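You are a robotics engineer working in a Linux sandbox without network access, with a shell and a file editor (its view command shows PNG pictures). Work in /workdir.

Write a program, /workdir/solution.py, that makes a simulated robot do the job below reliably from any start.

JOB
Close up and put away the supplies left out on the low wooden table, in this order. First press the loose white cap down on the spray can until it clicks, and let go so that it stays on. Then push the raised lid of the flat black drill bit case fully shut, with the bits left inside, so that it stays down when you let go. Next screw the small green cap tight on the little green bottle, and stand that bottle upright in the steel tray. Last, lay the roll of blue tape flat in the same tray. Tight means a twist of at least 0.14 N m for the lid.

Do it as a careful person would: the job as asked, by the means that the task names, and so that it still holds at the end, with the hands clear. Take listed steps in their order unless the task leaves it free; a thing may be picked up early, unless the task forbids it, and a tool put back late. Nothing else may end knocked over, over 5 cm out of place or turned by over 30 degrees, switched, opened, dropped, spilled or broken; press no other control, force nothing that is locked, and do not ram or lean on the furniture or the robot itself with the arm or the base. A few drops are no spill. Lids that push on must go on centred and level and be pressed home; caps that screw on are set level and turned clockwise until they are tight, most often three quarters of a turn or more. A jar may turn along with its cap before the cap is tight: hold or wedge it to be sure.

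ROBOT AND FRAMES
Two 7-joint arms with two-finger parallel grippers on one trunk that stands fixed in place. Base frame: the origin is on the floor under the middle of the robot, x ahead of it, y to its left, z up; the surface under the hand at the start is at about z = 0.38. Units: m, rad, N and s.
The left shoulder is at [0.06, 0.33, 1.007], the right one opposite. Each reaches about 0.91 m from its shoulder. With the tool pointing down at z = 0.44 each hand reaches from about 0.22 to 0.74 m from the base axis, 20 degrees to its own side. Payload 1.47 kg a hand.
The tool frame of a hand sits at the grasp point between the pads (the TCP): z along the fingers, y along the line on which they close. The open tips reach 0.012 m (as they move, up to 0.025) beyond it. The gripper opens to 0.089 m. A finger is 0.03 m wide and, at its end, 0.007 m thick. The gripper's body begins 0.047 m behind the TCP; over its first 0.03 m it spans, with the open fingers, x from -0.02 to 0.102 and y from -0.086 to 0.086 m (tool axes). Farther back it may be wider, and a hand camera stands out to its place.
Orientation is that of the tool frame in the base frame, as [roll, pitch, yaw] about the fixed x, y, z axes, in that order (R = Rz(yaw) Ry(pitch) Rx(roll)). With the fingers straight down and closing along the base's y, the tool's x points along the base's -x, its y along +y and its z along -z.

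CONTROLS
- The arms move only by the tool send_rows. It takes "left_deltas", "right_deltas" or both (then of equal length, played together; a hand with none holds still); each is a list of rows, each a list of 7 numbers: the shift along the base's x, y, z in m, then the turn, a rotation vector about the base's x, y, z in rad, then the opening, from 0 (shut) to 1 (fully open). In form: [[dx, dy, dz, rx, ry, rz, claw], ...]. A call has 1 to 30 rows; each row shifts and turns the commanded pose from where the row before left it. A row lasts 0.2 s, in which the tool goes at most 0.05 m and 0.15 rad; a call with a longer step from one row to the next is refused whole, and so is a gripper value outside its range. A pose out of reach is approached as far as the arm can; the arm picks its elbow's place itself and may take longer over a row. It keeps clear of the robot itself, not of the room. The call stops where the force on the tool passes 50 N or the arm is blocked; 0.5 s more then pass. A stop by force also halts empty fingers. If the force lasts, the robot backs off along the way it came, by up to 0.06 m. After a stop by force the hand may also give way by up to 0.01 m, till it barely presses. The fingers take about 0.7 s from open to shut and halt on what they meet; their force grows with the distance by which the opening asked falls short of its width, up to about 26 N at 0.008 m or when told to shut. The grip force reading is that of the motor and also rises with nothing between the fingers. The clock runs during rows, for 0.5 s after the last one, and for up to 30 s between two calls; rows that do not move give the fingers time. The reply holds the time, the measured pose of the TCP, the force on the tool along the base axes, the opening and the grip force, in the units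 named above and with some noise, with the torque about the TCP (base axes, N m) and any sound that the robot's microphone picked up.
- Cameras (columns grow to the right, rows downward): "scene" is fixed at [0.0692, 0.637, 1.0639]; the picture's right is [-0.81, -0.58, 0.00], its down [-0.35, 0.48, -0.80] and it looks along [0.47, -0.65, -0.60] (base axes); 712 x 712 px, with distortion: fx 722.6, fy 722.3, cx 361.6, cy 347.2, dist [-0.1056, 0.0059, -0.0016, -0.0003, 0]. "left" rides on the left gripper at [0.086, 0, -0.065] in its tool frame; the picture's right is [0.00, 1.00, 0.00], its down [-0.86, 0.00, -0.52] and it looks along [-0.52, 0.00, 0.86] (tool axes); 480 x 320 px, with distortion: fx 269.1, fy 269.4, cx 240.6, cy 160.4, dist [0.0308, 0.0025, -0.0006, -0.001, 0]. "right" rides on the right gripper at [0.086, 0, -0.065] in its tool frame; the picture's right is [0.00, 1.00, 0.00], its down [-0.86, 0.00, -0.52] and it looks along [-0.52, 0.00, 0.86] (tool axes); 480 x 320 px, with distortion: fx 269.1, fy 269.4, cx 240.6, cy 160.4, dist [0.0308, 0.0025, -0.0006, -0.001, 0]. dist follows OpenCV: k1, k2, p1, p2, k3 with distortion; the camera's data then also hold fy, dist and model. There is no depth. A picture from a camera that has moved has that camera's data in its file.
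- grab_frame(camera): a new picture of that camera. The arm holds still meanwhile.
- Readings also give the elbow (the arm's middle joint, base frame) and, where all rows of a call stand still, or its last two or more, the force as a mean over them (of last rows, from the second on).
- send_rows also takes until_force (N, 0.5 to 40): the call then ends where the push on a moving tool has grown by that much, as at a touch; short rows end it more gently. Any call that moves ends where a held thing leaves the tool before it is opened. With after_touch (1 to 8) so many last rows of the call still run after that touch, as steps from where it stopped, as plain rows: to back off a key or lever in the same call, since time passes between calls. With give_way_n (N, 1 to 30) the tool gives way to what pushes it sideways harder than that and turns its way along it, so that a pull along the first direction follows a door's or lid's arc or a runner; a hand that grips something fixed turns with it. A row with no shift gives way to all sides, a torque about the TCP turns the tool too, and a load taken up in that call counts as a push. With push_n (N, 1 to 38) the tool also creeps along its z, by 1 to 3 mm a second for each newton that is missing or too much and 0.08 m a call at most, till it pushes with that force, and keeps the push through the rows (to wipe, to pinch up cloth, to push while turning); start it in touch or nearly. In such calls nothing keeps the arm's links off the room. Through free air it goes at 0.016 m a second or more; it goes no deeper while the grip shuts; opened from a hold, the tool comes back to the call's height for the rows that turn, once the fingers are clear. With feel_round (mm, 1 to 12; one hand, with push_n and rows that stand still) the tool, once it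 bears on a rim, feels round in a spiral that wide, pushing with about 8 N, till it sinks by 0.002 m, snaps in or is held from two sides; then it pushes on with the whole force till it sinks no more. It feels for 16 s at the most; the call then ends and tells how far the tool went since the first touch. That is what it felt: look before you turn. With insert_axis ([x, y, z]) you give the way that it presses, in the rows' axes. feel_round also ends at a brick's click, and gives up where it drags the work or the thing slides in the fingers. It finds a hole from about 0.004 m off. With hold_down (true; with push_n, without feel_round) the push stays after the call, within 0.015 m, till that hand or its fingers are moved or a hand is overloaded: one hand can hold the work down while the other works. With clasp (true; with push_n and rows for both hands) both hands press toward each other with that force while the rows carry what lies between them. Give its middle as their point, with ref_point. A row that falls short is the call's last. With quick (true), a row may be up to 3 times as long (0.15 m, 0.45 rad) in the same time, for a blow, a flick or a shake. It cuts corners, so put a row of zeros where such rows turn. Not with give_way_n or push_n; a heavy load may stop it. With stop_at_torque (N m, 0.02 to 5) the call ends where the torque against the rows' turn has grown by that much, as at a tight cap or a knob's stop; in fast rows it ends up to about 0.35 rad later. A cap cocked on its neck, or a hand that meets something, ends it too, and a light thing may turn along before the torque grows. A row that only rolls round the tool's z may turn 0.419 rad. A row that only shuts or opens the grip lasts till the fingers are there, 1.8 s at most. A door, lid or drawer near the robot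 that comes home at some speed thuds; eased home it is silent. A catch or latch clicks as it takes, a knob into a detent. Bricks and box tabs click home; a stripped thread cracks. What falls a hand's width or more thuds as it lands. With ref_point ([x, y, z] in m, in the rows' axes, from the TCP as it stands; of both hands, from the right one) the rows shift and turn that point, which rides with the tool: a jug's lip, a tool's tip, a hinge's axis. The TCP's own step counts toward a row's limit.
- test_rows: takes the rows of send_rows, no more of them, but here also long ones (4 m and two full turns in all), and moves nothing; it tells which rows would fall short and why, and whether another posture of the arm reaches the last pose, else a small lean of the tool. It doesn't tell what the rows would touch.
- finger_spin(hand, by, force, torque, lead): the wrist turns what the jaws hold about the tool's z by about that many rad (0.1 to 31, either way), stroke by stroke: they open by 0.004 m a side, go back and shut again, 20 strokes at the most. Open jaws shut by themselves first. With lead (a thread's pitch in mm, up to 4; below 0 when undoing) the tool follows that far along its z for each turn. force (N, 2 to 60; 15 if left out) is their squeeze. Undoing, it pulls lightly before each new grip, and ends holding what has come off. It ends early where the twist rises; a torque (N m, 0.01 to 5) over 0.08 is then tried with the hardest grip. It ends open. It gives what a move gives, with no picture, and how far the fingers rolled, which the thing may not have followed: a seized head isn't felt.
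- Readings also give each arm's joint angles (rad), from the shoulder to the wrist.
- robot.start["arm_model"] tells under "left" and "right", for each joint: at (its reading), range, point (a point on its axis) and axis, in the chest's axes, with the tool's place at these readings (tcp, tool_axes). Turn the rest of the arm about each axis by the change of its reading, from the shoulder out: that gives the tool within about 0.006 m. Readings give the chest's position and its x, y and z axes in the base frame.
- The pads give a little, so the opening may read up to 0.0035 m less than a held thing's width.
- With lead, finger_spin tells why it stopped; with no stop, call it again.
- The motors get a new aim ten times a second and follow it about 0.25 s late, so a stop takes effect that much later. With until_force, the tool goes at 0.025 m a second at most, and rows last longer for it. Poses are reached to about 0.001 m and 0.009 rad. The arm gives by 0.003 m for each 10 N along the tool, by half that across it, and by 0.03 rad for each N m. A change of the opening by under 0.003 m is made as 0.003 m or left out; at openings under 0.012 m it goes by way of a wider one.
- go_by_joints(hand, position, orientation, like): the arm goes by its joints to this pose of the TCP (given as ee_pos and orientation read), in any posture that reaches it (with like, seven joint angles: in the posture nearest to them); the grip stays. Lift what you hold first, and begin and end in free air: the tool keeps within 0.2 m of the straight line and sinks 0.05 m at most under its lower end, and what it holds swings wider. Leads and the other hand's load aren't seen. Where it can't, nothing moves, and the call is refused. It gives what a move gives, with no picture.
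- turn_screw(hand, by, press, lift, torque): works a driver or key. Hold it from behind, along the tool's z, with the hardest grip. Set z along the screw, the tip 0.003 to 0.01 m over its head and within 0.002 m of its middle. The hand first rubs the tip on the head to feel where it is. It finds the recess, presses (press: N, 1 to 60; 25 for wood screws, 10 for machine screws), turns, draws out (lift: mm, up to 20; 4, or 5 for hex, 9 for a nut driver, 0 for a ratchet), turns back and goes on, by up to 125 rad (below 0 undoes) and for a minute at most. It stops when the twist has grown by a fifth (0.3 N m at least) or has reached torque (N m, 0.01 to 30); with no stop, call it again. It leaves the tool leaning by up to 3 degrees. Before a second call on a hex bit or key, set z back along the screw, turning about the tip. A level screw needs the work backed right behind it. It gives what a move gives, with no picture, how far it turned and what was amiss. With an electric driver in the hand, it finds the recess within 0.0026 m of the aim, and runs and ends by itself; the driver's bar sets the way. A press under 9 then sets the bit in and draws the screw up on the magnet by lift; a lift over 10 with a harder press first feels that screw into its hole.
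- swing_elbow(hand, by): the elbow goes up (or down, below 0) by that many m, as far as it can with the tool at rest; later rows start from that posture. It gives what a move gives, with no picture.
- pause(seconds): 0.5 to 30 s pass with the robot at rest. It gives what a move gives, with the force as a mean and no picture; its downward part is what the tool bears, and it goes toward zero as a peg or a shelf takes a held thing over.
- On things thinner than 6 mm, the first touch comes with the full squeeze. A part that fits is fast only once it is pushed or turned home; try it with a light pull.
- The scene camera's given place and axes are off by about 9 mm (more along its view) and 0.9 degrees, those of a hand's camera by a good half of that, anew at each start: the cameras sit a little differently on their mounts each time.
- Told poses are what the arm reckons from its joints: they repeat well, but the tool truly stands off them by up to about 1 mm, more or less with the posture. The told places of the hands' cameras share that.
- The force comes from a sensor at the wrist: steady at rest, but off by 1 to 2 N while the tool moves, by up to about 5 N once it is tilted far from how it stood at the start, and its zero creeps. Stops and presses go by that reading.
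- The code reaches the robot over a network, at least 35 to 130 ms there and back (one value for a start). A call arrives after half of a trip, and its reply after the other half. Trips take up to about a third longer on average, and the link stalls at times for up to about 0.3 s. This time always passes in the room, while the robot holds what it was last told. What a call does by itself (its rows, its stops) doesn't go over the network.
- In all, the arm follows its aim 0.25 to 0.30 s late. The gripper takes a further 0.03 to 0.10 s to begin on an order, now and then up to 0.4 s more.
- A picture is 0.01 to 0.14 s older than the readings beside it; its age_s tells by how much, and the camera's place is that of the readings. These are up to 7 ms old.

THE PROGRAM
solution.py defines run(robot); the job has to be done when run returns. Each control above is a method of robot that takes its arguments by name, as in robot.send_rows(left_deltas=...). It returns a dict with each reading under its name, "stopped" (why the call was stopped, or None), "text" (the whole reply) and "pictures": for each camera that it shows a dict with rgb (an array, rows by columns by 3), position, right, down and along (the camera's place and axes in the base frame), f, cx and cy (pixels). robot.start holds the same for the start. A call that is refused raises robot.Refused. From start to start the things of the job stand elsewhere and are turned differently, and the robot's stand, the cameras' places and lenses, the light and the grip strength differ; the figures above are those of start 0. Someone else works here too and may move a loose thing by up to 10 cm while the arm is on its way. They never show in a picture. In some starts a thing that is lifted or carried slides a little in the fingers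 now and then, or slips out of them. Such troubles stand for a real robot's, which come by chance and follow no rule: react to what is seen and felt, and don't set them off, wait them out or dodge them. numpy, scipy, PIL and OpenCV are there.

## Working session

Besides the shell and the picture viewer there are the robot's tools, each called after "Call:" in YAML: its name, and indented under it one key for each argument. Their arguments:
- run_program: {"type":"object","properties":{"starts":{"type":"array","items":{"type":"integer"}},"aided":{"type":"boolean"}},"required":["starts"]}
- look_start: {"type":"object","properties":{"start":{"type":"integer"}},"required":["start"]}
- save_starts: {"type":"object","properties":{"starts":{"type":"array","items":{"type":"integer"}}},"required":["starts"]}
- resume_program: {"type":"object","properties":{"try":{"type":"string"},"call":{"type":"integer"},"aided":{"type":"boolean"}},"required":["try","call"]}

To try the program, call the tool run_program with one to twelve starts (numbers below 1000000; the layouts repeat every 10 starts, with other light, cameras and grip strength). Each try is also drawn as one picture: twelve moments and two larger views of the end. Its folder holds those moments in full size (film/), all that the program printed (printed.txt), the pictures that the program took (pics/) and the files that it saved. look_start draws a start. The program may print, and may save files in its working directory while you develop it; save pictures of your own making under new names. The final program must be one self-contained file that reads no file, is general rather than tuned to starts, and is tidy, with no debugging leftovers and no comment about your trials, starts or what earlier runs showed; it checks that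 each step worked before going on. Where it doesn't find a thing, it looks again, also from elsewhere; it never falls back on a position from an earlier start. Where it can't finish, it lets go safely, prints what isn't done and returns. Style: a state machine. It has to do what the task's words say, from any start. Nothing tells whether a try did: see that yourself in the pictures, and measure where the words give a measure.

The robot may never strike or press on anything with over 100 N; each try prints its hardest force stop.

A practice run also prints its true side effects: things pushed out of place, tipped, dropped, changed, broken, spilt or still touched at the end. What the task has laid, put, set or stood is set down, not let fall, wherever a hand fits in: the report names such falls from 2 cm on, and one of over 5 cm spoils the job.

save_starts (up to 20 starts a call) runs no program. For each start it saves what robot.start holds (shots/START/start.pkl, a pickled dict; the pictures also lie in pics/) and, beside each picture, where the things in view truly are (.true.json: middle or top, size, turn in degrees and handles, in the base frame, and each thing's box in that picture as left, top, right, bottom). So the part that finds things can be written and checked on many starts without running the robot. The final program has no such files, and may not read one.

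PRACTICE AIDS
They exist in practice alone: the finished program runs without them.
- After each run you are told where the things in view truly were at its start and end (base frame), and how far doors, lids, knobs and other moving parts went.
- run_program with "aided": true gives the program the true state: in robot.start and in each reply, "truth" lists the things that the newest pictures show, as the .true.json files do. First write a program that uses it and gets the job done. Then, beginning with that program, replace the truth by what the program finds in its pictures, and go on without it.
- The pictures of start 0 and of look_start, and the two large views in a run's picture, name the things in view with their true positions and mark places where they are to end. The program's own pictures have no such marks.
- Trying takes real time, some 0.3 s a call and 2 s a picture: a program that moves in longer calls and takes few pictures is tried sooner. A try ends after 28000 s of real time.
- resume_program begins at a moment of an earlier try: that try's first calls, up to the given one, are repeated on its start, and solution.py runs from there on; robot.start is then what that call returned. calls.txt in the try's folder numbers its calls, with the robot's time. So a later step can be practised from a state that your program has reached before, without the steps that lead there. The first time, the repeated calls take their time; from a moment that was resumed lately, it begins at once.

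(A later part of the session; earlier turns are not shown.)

Call:
run_program:
  starts: [420,421,422,423,424,425,426,427,428,429,430,431]

```text
start 420: the program ran to its end; ended at 417 s after 313 calls; force stops 0; side effects: none; picture: runs/059_start420/film.png
truly, at the start (base frame, m): spray can middle [0.383, -0.396, 0.469], turned 67.0 degrees; drill bit case lid middle [0.545, 0.01, 0.428], turned to 100.0 degrees (shut 0.0, open 120.0); empty oil bottle middle [0.7, 0.169, 0.444], turned -156.0 degrees; bolt dish top [0.311, 0.009, 0.384], turned -5.0 degrees; insulating tape middle [0.409, 0.137, 0.389], turned -175.0 degrees; lid middle [0.28, -0.17, 0.406], turned -90.0 degrees; job sheet middle [0.556, 0.136, 0.381], its own corners [[0.511, 0.214, 0.38], [0.466, 0.119, 0.381], [0.6, 0.057, 0.38], [0.645, 0.152, 0.38]], 100% lying open; lid middle [0.57, 0.25, 0.388], turned -90.0 degrees; drill bit middle [0.496, 0.02, 0.387], turned -90.0 degrees; drill bit middle [0.51, 0.015, 0.387], turned -90.0 degrees; drill bit case middle [0.51, 0.01, 0.39], turned -90.0 degrees; drill bit middle [0.524, 0.01, 0.387], turned -90.0 degrees; parts tray middle [0.311, 0.009, 0.392], turned -5.0 degrees; box bolt middle [0.274, 0.051, 0.39], turned 31.0 degrees
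truly, at the end (base frame, m): spray can middle [0.382, -0.396, 0.469], turned 68.0 degrees; drill bit case lid middle [0.511, 0.009, 0.403], turned to -0.0 degrees (shut 0.0, open 120.0); empty oil bottle middle [0.267, 0.011, 0.448], turned -166.0 degrees; bolt dish top [0.311, 0.009, 0.384], turned -5.0 degrees; insulating tape middle [0.333, -0.002, 0.393], turned -158.0 degrees; lid middle [0.382, -0.396, 0.553], turned 44.0 degrees; lid middle [0.267, 0.011, 0.508], turned -167.0 degrees
truly, parts that move: drill bit case lid turns from 0 (shut) to 120 (open) degrees: 100 at the start, -0 to 100 on the way, -0 at the end
survey
fetch white cap
fit white cap
shut case
stage bottle
fetch green cap
hold bottle
seat green cap
tighten
stow bottle
stow tape
check
the job is done

start 421: the program ran to its end; ended at 403 s after 309 calls; force stops 0; side effects: none; picture: runs/059_start421/film.png
truly, at the start (base frame, m): spray can middle [0.518, -0.203, 0.469], turned -45.0 degrees; drill bit case lid middle [0.545, 0.01, 0.428], turned to 100.0 degrees (shut 0.0, open 120.0); empty oil bottle middle [0.678, -0.028, 0.444], turned 129.0 degrees; bolt dish top [0.311, -0.003, 0.384], turned 83.0 degrees; insulating tape middle [0.43, 0.12, 0.389], turned -90.0 degrees; lid middle [0.28, -0.17, 0.406], turned -90.0 degrees; drill bit case middle [0.51, 0.01, 0.39], turned -90.0 degrees; drill bit middle [0.524, 0.01, 0.387], turned -90.0 degrees; drill bit middle [0.51, 0.015, 0.387], turned -90.0 degrees; drill bit middle [0.496, 0.02, 0.387], turned -90.0 degrees; parts tray middle [0.311, -0.003, 0.392], turned 83.0 degrees; box bolt middle [0.265, -0.038, 0.39], turned 48.0 degrees; lid middle [0.57, 0.25, 0.388], turned -90.0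 degrees; box bolt middle [0.271, 0.011, 0.39], turned 48.0 degrees; job sheet middle [0.556, 0.136, 0.381], its own corners [[0.511, 0.214, 0.38], [0.466, 0.119, 0.381], [0.6, 0.057, 0.38], [0.645, 0.152, 0.38]], 100% lying open
truly, at the end (base frame, m): spray can middle [0.518, -0.203, 0.469], turned -45.0 degrees; drill bit case lid middle [0.512, 0.008, 0.403], turned to -0.0 degrees (shut 0.0, open 120.0); empty oil bottle middle [0.317, -0.047, 0.448], turned 124.0 degrees; bolt dish top [0.311, -0.003, 0.384], turned 83.0 degrees; insulating tape middle [0.314, 0.031, 0.393], turned -33.0 degrees; lid middle [0.518, -0.203, 0.553], turned 13.0 degrees; lid middle [0.317, -0.047, 0.508], turned -146.0 degrees
truly, parts that move: drill bit case lid turns from 0 (shut) to 120 (open) degrees: 100 at the start, -0 to 100 on the way, -0 at the end
survey
fetch white cap
fit white cap
shut case
stage bottle
fetch green cap
hold bottle
seat green cap
tighten
stow bottle
stow tape
check
the job is done

start 422: the program ran to its end; ended at 460 s after 327 calls; force stops 0; side effects: none; picture: runs/059_start422/film.png
truly, at the start (base frame, m): spray can middle [0.37, -0.26, 0.469], turned -153.0 degrees; drill bit case lid middle [0.595, 0.06, 0.428], turned to 100.0 degrees (shut 0.0, open 120.0); empty oil bottle middle [0.72, 0.187, 0.444], turned -28.0 degrees; bolt dish top [0.405, 0.012, 0.384], turned -177.0 degrees; insulating tape middle [0.432, 0.17, 0.389], turned 88.0 degrees; lid middle [0.62, 0.3, 0.388], turned -90.0 degrees; job sheet middle [0.606, 0.185, 0.381], its own corners [[0.561, 0.264, 0.38], [0.516, 0.169, 0.381], [0.651, 0.107, 0.38], [0.695, 0.202, 0.38]], 100% lying open; lid middle [0.33, -0.12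, 0.406], turned -90.0 degrees; box bolt middle [0.447, -0.027, 0.39], turned 147.0 degrees; seat lock hook middle [0.4, 0.69, 0.724], slid to -0.0 (shut 0.0, open 0.012); box bolt middle [0.397, -0.03, 0.39], turned 148.0 degrees; parts tray middle [0.405, 0.012, 0.392], turned -177.0 degrees; drill bit middle [0.546, 0.07, 0.387], turned -90.0 degrees; drill bit middle [0.56, 0.065, 0.387], turned -90.0 degrees; drill bit middle [0.574, 0.06, 0.387], turned -90.0 degrees; drill bit case middle [0.56, 0.06, 0.39], turned -90.0 degrees
truly, at the end (base frame, m): spray can middle [0.371, -0.261, 0.469], turned -153.0 degrees; drill bit case lid middle [0.561, 0.059, 0.403], turned to -0.0 degrees (shut 0.0, open 120.0); empty oil bottle middle [0.448, 0.022, 0.448], turned -36.0 degrees; bolt dish top [0.405, 0.012, 0.384], turned -177.0 degrees; insulating tape middle [0.372, 0.009, 0.393], turned 132.0 degrees; lid middle [0.371, -0.261, 0.553], turned -89.0 degrees; seat lock hook middle [0.4, 0.69, 0.724], slid to -0.0 (shut 0.0, open 0.012); fuel cap middle [0.4, 0.838, 0.714], turned -90.0 degrees
truly, parts that move: drill bit case lid turns from 0 (shut) to 120 (open) degrees: 100 at the start, -0 to 100 on the way, -0 at the end; seat lock hook slides from 0 (shut) to 12 (open) mm: -0 at the start, -0 to -0 on the way, -0 at the end
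survey
fetch white cap
fit white cap
shut case
stage bottle
fetch green cap
hold bottle
seat green cap
tighten
stow bottle
stow tape
check
the job is done

start 423: the program ran to its end; ended at 464 s after 310 calls; force stops 0; side effects: none; picture: runs/059_start423/film.png
truly, at the start (base frame, m): spray can middle [0.337, -0.251, 0.469], turned 43.0 degrees; drill bit case lid middle [0.545, 0.11, 0.428], turned to 100.0 degrees (shut 0.0, open 120.0); empty oil bottle middle [0.709, 0.258, 0.444], turned 143.0 degrees; bolt dish top [0.417, -0.084, 0.384], turned -74.0 degrees; insulating tape middle [0.43, 0.22, 0.389], turned -90.0 degrees; box bolt middle [0.459, -0.082, 0.39], turned -109.0 degrees; parts tray middle [0.417, -0.084, 0.392], turned -74.0 degrees; box bolt middle [0.445, -0.034, 0.39], turned -109.0 degrees; lid middle [0.28, -0.07, 0.406], turned -90.0 degrees; drill bit middle [0.496, 0.12, 0.387], turned -90.0 degrees; drill bit middle [0.51, 0.115, 0.387], turned -90.0 degrees; drill bit middle [0.524, 0.11, 0.387], turned -90.0 degrees; drill bit case middle [0.51, 0.11, 0.39], turned -90.0 degrees; job sheet middle [0.556, 0.235, 0.381], its own corners [[0.511, 0.314, 0.38], [0.466, 0.219, 0.381], [0.601, 0.157, 0.38], [0.645, 0.252, 0.38]], 100% lying open; lid middle [0.57, 0.35, 0.388], turned -90.0 degrees
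truly, at the end (base frame, m): spray can middle [0.337, -0.25, 0.469], turned 43.0 degrees; drill bit case lid middle [0.511, 0.109, 0.403], turned to -0.0 degrees (shut 0.0, open 120.0); empty oil bottle middle [0.396, -0.046, 0.448], turned 150.0 degrees; bolt dish top [0.417, -0.084, 0.384], turned -74.0 degrees; insulating tape middle [0.428, -0.117, 0.393], turned -57.0 degrees; lid middle [0.337, -0.25, 0.553], turned -89.0 degrees; seat lock hook middle [0.35, 0.74, 0.724], slid to -0.0 (shut 0.0, open 0.012); lid middle [0.396, -0.046, 0.508], turned -120.0 degrees; parts tray middle [0.417, -0.084, 0.392], turned -74.0 degrees; box bolt middle [0.459, -0.082, 0.39], turned -109.0 degrees; box bolt middle [0.445, -0.034, 0.39], turned -109.0 degrees
truly, parts that move: drill bit case lid turns from 0 (shut) to 120 (open) degrees: 100 at the start, -0 to 100 on the way, -0 at the end; seat lock hook slides from 0 (shut) to 12 (open) mm: -0 at the start, -0 to -0 on the way, -0 at the end
survey
fetch white cap
fit white cap
shut case
stage bottle
fetch green cap
hold bottle
seat green cap
tighten
stow bottle
stow tape
check
the job is done

start 424: the program ran to its end; ended at 439 s after 313 calls; force stops 0; side effects: none; picture: runs/059_start424/film.png
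truly, at the start (base frame, m): spray can middle [0.568, -0.135, 0.469], turned -37.0 degrees; drill bit case lid middle [0.545, 0.06, 0.428], turned to 100.0 degrees (shut 0.0, open 120.0); empty oil bottle middle [0.656, 0.106, 0.444], turned -82.0 degrees; bolt dish top [0.346, 0.022, 0.384], turned -79.0 degrees; insulating tape middle [0.43, 0.17, 0.389], turned -90.0 degrees; lid middle [0.57, 0.3, 0.388], turned -90.0 degrees; job sheet middle [0.556, 0.185, 0.381], its own corners [[0.511, 0.264, 0.38], [0.466, 0.169, 0.381], [0.601, 0.107, 0.38], [0.645, 0.202, 0.38]], 100% lying open; drill bit middle [0.496, 0.07, 0.387], turned -90.0 degrees; drill bit middle [0.51, 0.065, 0.387], turned -90.0 degrees; drill bit middle [0.524, 0.06, 0.387], turned -90.0 degrees; drill bit case middle [0.51, 0.06, 0.39], turned -90.0 degrees; box bolt middle [0.388, 0.021, 0.39], turned -114.0 degrees; box bolt middle [0.379, 0.07, 0.39], turned -114.0 degrees
truly, at the end (base frame, m): spray can middle [0.568, -0.135, 0.469], turned -37.0 degrees; drill bit case lid middle [0.511, 0.059, 0.403], turned to -0.0 degrees (shut 0.0, open 120.0); empty oil bottle middle [0.33, 0.063, 0.448], turned -83.0 degrees; bolt dish top [0.346, 0.022, 0.384], turned -79.0 degrees; insulating tape middle [0.352, -0.008, 0.393], turned -116.0 degrees; seat lock hook middle [0.35, 0.69, 0.724], slid to -0.0 (shut 0.0, open 0.012); lid middle [0.568, -0.135, 0.553], turned 28.0 degrees; lid middle [0.33, 0.063, 0.508], turned -139.0 degrees; fuel cap middle [0.35, 0.838, 0.714], turned -90.0 degrees
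truly, parts that move: drill bit case lid turns from 0 (shut) to 120 (open) degrees: 100 at the start, -0 to 100 on the way, -0 at the end; seat lock hook slides from 0 (shut) to 12 (open) mm: -0 at the start, -0 to -0 on the way, -0 at the end
survey
fetch white cap
fit white cap
shut case
stage bottle
fetch green cap
hold bottle
seat green cap
tighten
stow bottle
stow tape
check
the job is done

start 425: the program ran to its end; ended at 445 s after 315 calls; force stops 0; side effects: none; picture: runs/059_start425/film.png
truly, at the start (base frame, m): spray can middle [0.597, -0.023, 0.469], turned -78.0 degrees; drill bit case lid middle [0.545, 0.06, 0.428], turned to 100.0 degrees (shut 0.0, open 120.0); empty oil bottle middle [0.656, 0.16, 0.444], turned 107.0 degrees; bolt dish top [0.356, 0.036, 0.384], turned 92.0 degrees; insulating tape middle [0.43, 0.17, 0.389], turned -90.0 degrees; lid middle [0.57, 0.3, 0.388], turned -90.0 degrees; job sheet middle [0.556, 0.185, 0.381], its own corners [[0.511, 0.264, 0.38], [0.466, 0.169, 0.381], [0.601, 0.107, 0.38], [0.645, 0.202, 0.38]], 100% lying open; drill bit middle [0.524, 0.06, 0.387], turned -90.0 degrees; drill bit case middle [0.51, 0.06, 0.39], turned -90.0 degrees; drill bit middle [0.51, 0.065, 0.387], turned -90.0 degrees; lid middle [0.28, -0.12, 0.406], turned -90.0 degrees; drill bit middle [0.496, 0.07, 0.387], turned -90.0 degrees; parts tray middle [0.356, 0.036, 0.392], turned 92.0 degrees; box bolt middle [0.317, -0.006, 0.39], turned 57.0 degrees
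truly, at the end (base frame, m): spray can middle [0.597, -0.022, 0.469], turned -77.0 degrees; drill bit case lid middle [0.51, 0.06, 0.403], turned to -0.0 degrees (shut 0.0, open 120.0); empty oil bottle middle [0.366, -0.008, 0.448], turned -12.0 degrees; bolt dish top [0.356, 0.036, 0.384], turned 92.0 degrees; insulating tape middle [0.354, 0.07, 0.393], turned 56.0 degrees; lid middle [0.366, -0.008, 0.508], turned -84.0 degrees; lid middle [0.597, -0.022, 0.553], turned 23.0 degrees
truly, parts that move: drill bit case lid turns from 0 (shut) to 120 (open) degrees: 100 at the start, -0 to 100 on the way, -0 at the end
survey
fetch white cap
fit white cap
shut case
stage bottle
fetch green cap
hold bottle
seat green cap
tighten
stow bottle
stow tape
check
the job is done

start 426: the program ran to its end; ended at 395 s after 308 calls; force stops 0; side effects: none; picture: runs/059_start426/film.png
truly, at the start (base frame, m): spray can middle [0.498, -0.139, 0.469], turned 89.0 degrees; drill bit case lid middle [0.545, 0.01, 0.428], turned to 100.0 degrees (shut 0.0, open 120.0); empty oil bottle middle [0.685, 0.08, 0.444], turned 95.0 degrees; bolt dish top [0.29, -0.02, 0.384], turned -91.0 degrees; insulating tape middle [0.419, 0.006, 0.389], turned -74.0 degrees; lid middle [0.28, -0.17, 0.406], turned -90.0 degrees; box bolt middle [0.331, -0.03, 0.39], turned -126.0 degrees; parts tray middle [0.29, -0.02, 0.392], turned -91.0 degrees; box bolt middle [0.332, 0.02, 0.39], turned -126.0 degrees; drill bit case middle [0.51, 0.01, 0.39], turned -90.0 degrees; drill bit middle [0.524, 0.01, 0.387], turned -90.0 degrees; drill bit middle [0.51, 0.015, 0.387], turned -90.0 degrees; drill bit middle [0.496, 0.02, 0.387], turned -90.0 degrees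; lid middle [0.57, 0.25, 0.388], turned -90.0 degrees; job sheet middle [0.556, 0.135, 0.381], its own corners [[0.511, 0.214, 0.38], [0.466, 0.119, 0.381], [0.6, 0.057, 0.38], [0.645, 0.152, 0.38]], 100% lying open
truly, at the end (base frame, m): spray can middle [0.498, -0.138, 0.469], turned 89.0 degrees; drill bit case lid middle [0.512, 0.009, 0.403], turned to -0.0 degrees (shut 0.0, open 120.0); empty oil bottle middle [0.281, 0.023, 0.448], turned 122.0 degrees; bolt dish top [0.29, -0.02, 0.384], turned -91.0 degrees; insulating tape middle [0.29, -0.055, 0.393], turned 173.0 degrees; lid middle [0.498, -0.138, 0.553], turned -91.0 degrees; lid middle [0.281, 0.023, 0.508], turned -138.0 degrees
truly, parts that move: drill bit case lid turns from 0 (shut) to 120 (open) degrees: 100 at the start, -0 to 100 on the way, -0 at the end
survey
fetch white cap
fit white cap
shut case
stage bottle
fetch green cap
hold bottle
seat green cap
tighten
stow bottle
stow tape
check
the job is done

start 427: the program ran to its end; ended at 441 s after 318 calls; force stops 0; side effects: none; picture: runs/059_start427/film.png
truly, at the start (base frame, m): spray can middle [0.46, -0.164, 0.469], turned -158.0 degrees; drill bit case lid middle [0.545, 0.11, 0.428], turned to 100.0 degrees (shut 0.0, open 120.0); empty oil bottle middle [0.726, 0.166, 0.444], turned -2.0 degrees; bolt dish top [0.374, 0.085, 0.384], turned 81.0 degrees; insulating tape middle [0.43, 0.22, 0.389], turned -90.0 degrees; lid middle [0.28, -0.07, 0.406], turned -90.0 degrees; box bolt middle [0.335, 0.101, 0.39], turned 46.0 degrees; drill bit case middle [0.51, 0.11, 0.39], turned -90.0 degrees; box bolt middle [0.327, 0.051, 0.39], turned 46.0 degrees; drill bit middle [0.524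, 0.11, 0.387], turned -90.0 degrees; parts tray middle [0.374, 0.085, 0.392], turned 81.0 degrees; drill bit middle [0.51, 0.115, 0.387], turned -90.0 degrees; drill bit middle [0.496, 0.12, 0.387], turned -90.0 degrees
truly, at the end (base frame, m): spray can middle [0.461, -0.164, 0.469], turned -158.0 degrees; drill bit case lid middle [0.511, 0.109, 0.403], turned to -0.0 degrees (shut 0.0, open 120.0); empty oil bottle middle [0.378, 0.043, 0.448], turned -31.0 degrees; bolt dish top [0.374, 0.085, 0.384], turned 81.0 degrees; insulating tape middle [0.381, 0.12, 0.393], turned 35.0 degrees; lid middle [0.461, -0.164, 0.553], turned 20.0 degrees; lid middle [0.378, 0.043, 0.508], turned -145.0 degrees
truly, parts that move: drill bit case lid turns from 0 (shut) to 120 (open) degrees: 100 at the start, -0 to 100 on the way, -0 at the end
survey
fetch white cap
fit white cap
shut case
stage bottle
fetch green cap
hold bottle
seat green cap
tighten
stow bottle
stow tape
check
the job is done

start 428: the program ran to its end; ended at 526 s after 374 calls; force stops 0; side effects: none; picture: runs/059_start428/film.png
truly, at the start (base frame, m): spray can middle [0.598, -0.285, 0.469], turned -28.0 degrees; drill bit case lid middle [0.545, -0.19, 0.428], turned to 100.0 degrees (shut 0.0, open 120.0); empty oil bottle middle [0.726, -0.116, 0.444], turned 1.0 degrees; bolt dish top [0.361, -0.234, 0.384], turned 147.0 degrees; insulating tape middle [0.395, -0.079, 0.389], turned -22.0 degrees; lid middle [0.57, 0.05, 0.388], turned -90.0 degrees; job sheet middle [0.556, -0.065, 0.381], its own corners [[0.511, 0.014, 0.38], [0.466, -0.081, 0.381], [0.6, -0.143, 0.38], [0.645, -0.048, 0.38]], 100% lying open; drill bit middle [0.496, -0.18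, 0.387], turned -90.0 degrees; drill bit middle [0.51, -0.185, 0.387], turned -90.0 degrees; drill bit middle [0.524, -0.19, 0.387], turned -90.0 degrees; drill bit case middle [0.51, -0.19, 0.39], turned -90.0 degrees; lid middle [0.28, -0.37, 0.406], turned -90.0 degrees; box bolt middle [0.372, -0.291, 0.39], turned 112.0 degrees; box bolt middle [0.331, -0.263, 0.39], turned 112.0 degrees; parts tray middle [0.361, -0.234, 0.392], turned 147.0 degrees
truly, at the end (base frame, m): spray can middle [0.597, -0.284, 0.469], turned -29.0 degrees; drill bit case lid middle [0.511, -0.189, 0.403], turned to -0.0 degrees (shut 0.0, open 120.0); empty oil bottle middle [0.402, -0.251, 0.448], turned 21.0 degrees; bolt dish top [0.361, -0.234, 0.384], turned 147.0 degrees; insulating tape middle [0.337, -0.214, 0.393], turned -107.0 degrees; lid middle [0.402, -0.251, 0.508], turned -142.0 degrees; lid middle [0.597, -0.284, 0.553], turned 31.0 degrees; box bolt middle [0.372, -0.291, 0.39], turned 112.0 degrees; box bolt middle [0.331, -0.263, 0.39], turned 112.0 degrees; parts tray middle [0.361, -0.234, 0.392], turned 147.0 degrees
truly, parts that move: drill bit case lid turns from 0 (shut) to 120 (open) degrees: 100 at the start, -0 to 100 on the way, -0 at the end
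survey
fetch white cap
fit white cap
shut case
stage bottle
  setback: the bottle slipped from the fingers
recover
survey
stage bottle
fetch green cap
hold bottle
seat green cap
tighten
stow bottle
stow tape
check
the job is done

start 429: the program ran to its end; ended at 435 s after 310 calls; force stops 0; side effects: none; picture: runs/059_start429/film.png
truly, at the start (base frame, m): spray can middle [0.502, -0.241, 0.469], turned 53.0 degrees; drill bit case lid middle [0.545, 0.01, 0.428], turned to 100.0 degrees (shut 0.0, open 120.0); empty oil bottle middle [0.665, 0.084, 0.444], turned -69.0 degrees; bolt dish top [0.299, -0.017, 0.384], turned -21.0 degrees; insulating tape middle [0.43, 0.12, 0.389], turned -90.0 degrees; lid middle [0.28, -0.17, 0.406], turned -90.0 degrees; lid middle [0.57, 0.25, 0.388], turned -90.0 degrees; job sheet middle [0.556, 0.135, 0.381], its own corners [[0.511, 0.214, 0.38], [0.466, 0.119, 0.381], [0.6, 0.057, 0.38], [0.645, 0.152, 0.38]], 100% lying open; parts tray middle [0.299, -0.017, 0.392], turned -21.0 degrees; drill bit case middle [0.51, 0.01, 0.39], turned -90.0 degrees; drill bit middle [0.496, 0.02, 0.387], turned -90.0 degrees; box bolt middle [0.322, 0.018, 0.39], turned -56.0 degrees; drill bit middle [0.51, 0.015, 0.387], turned -90.0 degrees; drill bit middle [0.524, 0.01, 0.387], turned -90.0 degrees; box bolt middle [0.276, 0.036, 0.39], turned -56.0 degrees
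truly, at the end (base frame, m): spray can middle [0.5, -0.241, 0.469], turned 54.0 degrees; drill bit case lid middle [0.512, 0.008, 0.403], turned to -0.0 degrees (shut 0.0, open 120.0); empty oil bottle middle [0.256, -0.01, 0.448], turned 63.0 degrees; bolt dish top [0.299, -0.017, 0.384], turned -21.0 degrees; insulating tape middle [0.332, -0.031, 0.393], turned -90.0 degrees; lid middle [0.5, -0.241, 0.553], turned 23.0 degrees; lid middle [0.256, -0.01, 0.508], turned -21.0 degrees
truly, parts that move: drill bit case lid turns from 0 (shut) to 120 (open) degrees: 100 at the start, -0 to 100 on the way, -0 at the end
survey
fetch white cap
fit white cap
shut case
stage bottle
fetch green cap
hold bottle
seat green cap
tighten
stow bottle
stow tape
check
the job is done

start 430: the program ran to its end; ended at 464 s after 317 calls; force stops 0; side effects: none; picture: runs/059_start430/film.png
truly, at the start (base frame, m): spray can middle [0.383, -0.396, 0.469], turned 67.0 degrees; drill bit case lid middle [0.545, 0.01, 0.428], turned to 100.0 degrees (shut 0.0, open 120.0); empty oil bottle middle [0.7, 0.169, 0.444], turned -156.0 degrees; bolt dish top [0.311, 0.009, 0.384], turned -5.0 degrees; insulating tape middle [0.409, 0.137, 0.389], turned -175.0 degrees; lid middle [0.57, 0.25, 0.388], turned -90.0 degrees; job sheet middle [0.556, 0.135, 0.381], its own corners [[0.511, 0.214, 0.38], [0.466, 0.119, 0.381], [0.6, 0.057, 0.38], [0.645, 0.152, 0.38]], 100% lying open; lid middle [0.28, -0.17, 0.406], turned -90.0 degrees; drill bit middle [0.496, 0.02, 0.387], turned -90.0 degrees; drill bit middle [0.51, 0.015, 0.387], turned -90.0 degrees; drill bit middle [0.524, 0.01, 0.387], turned -90.0 degrees; drill bit case middle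 [0.51, 0.01, 0.39], turned -90.0 degrees
truly, at the end (base frame, m): spray can middle [0.382, -0.396, 0.469], turned 67.0 degrees; drill bit case lid middle [0.51, 0.009, 0.403], turned to -0.0 degrees (shut 0.0, open 120.0); empty oil bottle middle [0.266, 0.012, 0.448], turned -166.0 degrees; bolt dish top [0.311, 0.009, 0.384], turned -5.0 degrees; insulating tape middle [0.332, -0.002, 0.393], turned -158.0 degrees; lid middle [0.382, -0.396, 0.553], turned 73.0 degrees; seat lock hook middle [0.35, 0.64, 0.724], slid to -0.0 (shut 0.0, open 0.012); lid middle [0.266, 0.012, 0.508], turned -166.0 degrees
truly, parts that move: drill bit case lid turns from 0 (shut) to 120 (open) degrees: 100 at the start, -0 to 100 on the way, -0 at the end; seat lock hook slides from 0 (shut) to 12 (open) mm: -0 at the start, -0 to -0 on the way, -0 at the end
survey
fetch white cap
fit white cap
shut case
stage bottle
fetch green cap
hold bottle
seat green cap
tighten
stow bottle
stow tape
check
the job is done

start 431: the program ran to its end; ended at 386 s after 303 calls; force stops 0; side effects: none; picture: runs/059_start431/film.png
truly, at the start (base frame, m): spray can middle [0.518, -0.203, 0.469], turned -45.0 degrees; drill bit case lid middle [0.545, 0.01, 0.428], turned to 100.0 degrees (shut 0.0, open 120.0); empty oil bottle middle [0.678, -0.028, 0.444], turned 129.0 degrees; bolt dish top [0.311, -0.003, 0.384], turned 83.0 degrees; insulating tape middle [0.43, 0.12, 0.389], turned -90.0 degrees; lid middle [0.57, 0.25, 0.388], turned -90.0 degrees; job sheet middle [0.556, 0.135, 0.381], its own corners [[0.511, 0.214, 0.38], [0.466, 0.119, 0.381], [0.6, 0.057, 0.38], [0.645, 0.152, 0.38]], 100% lying open
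truly, at the end (base frame, m): spray can middle [0.518, -0.201, 0.469], turned -45.0 degrees; drill bit case lid middle [0.511, 0.008, 0.403], turned to -0.0 degrees (shut 0.0, open 120.0); empty oil bottle middle [0.316, -0.047, 0.448], turned 121.0 degrees; bolt dish top [0.311, -0.003, 0.384], turned 83.0 degrees; insulating tape middle [0.314, 0.031, 0.393], turned -44.0 degrees; lid middle [0.518, -0.201, 0.553], turned 10.0 degrees; lid middle [0.316, -0.047, 0.508], turned -142.0 degrees
truly, parts that move: drill bit case lid turns from 0 (shut) to 120 (open) degrees: 100 at the start, -0 to 100 on the way, -0 at the end
survey
fetch white cap
fit white cap
shut case
stage bottle
fetch green cap
hold bottle
seat green cap
tighten
stow bottle
stow tape
check
the job is done
```

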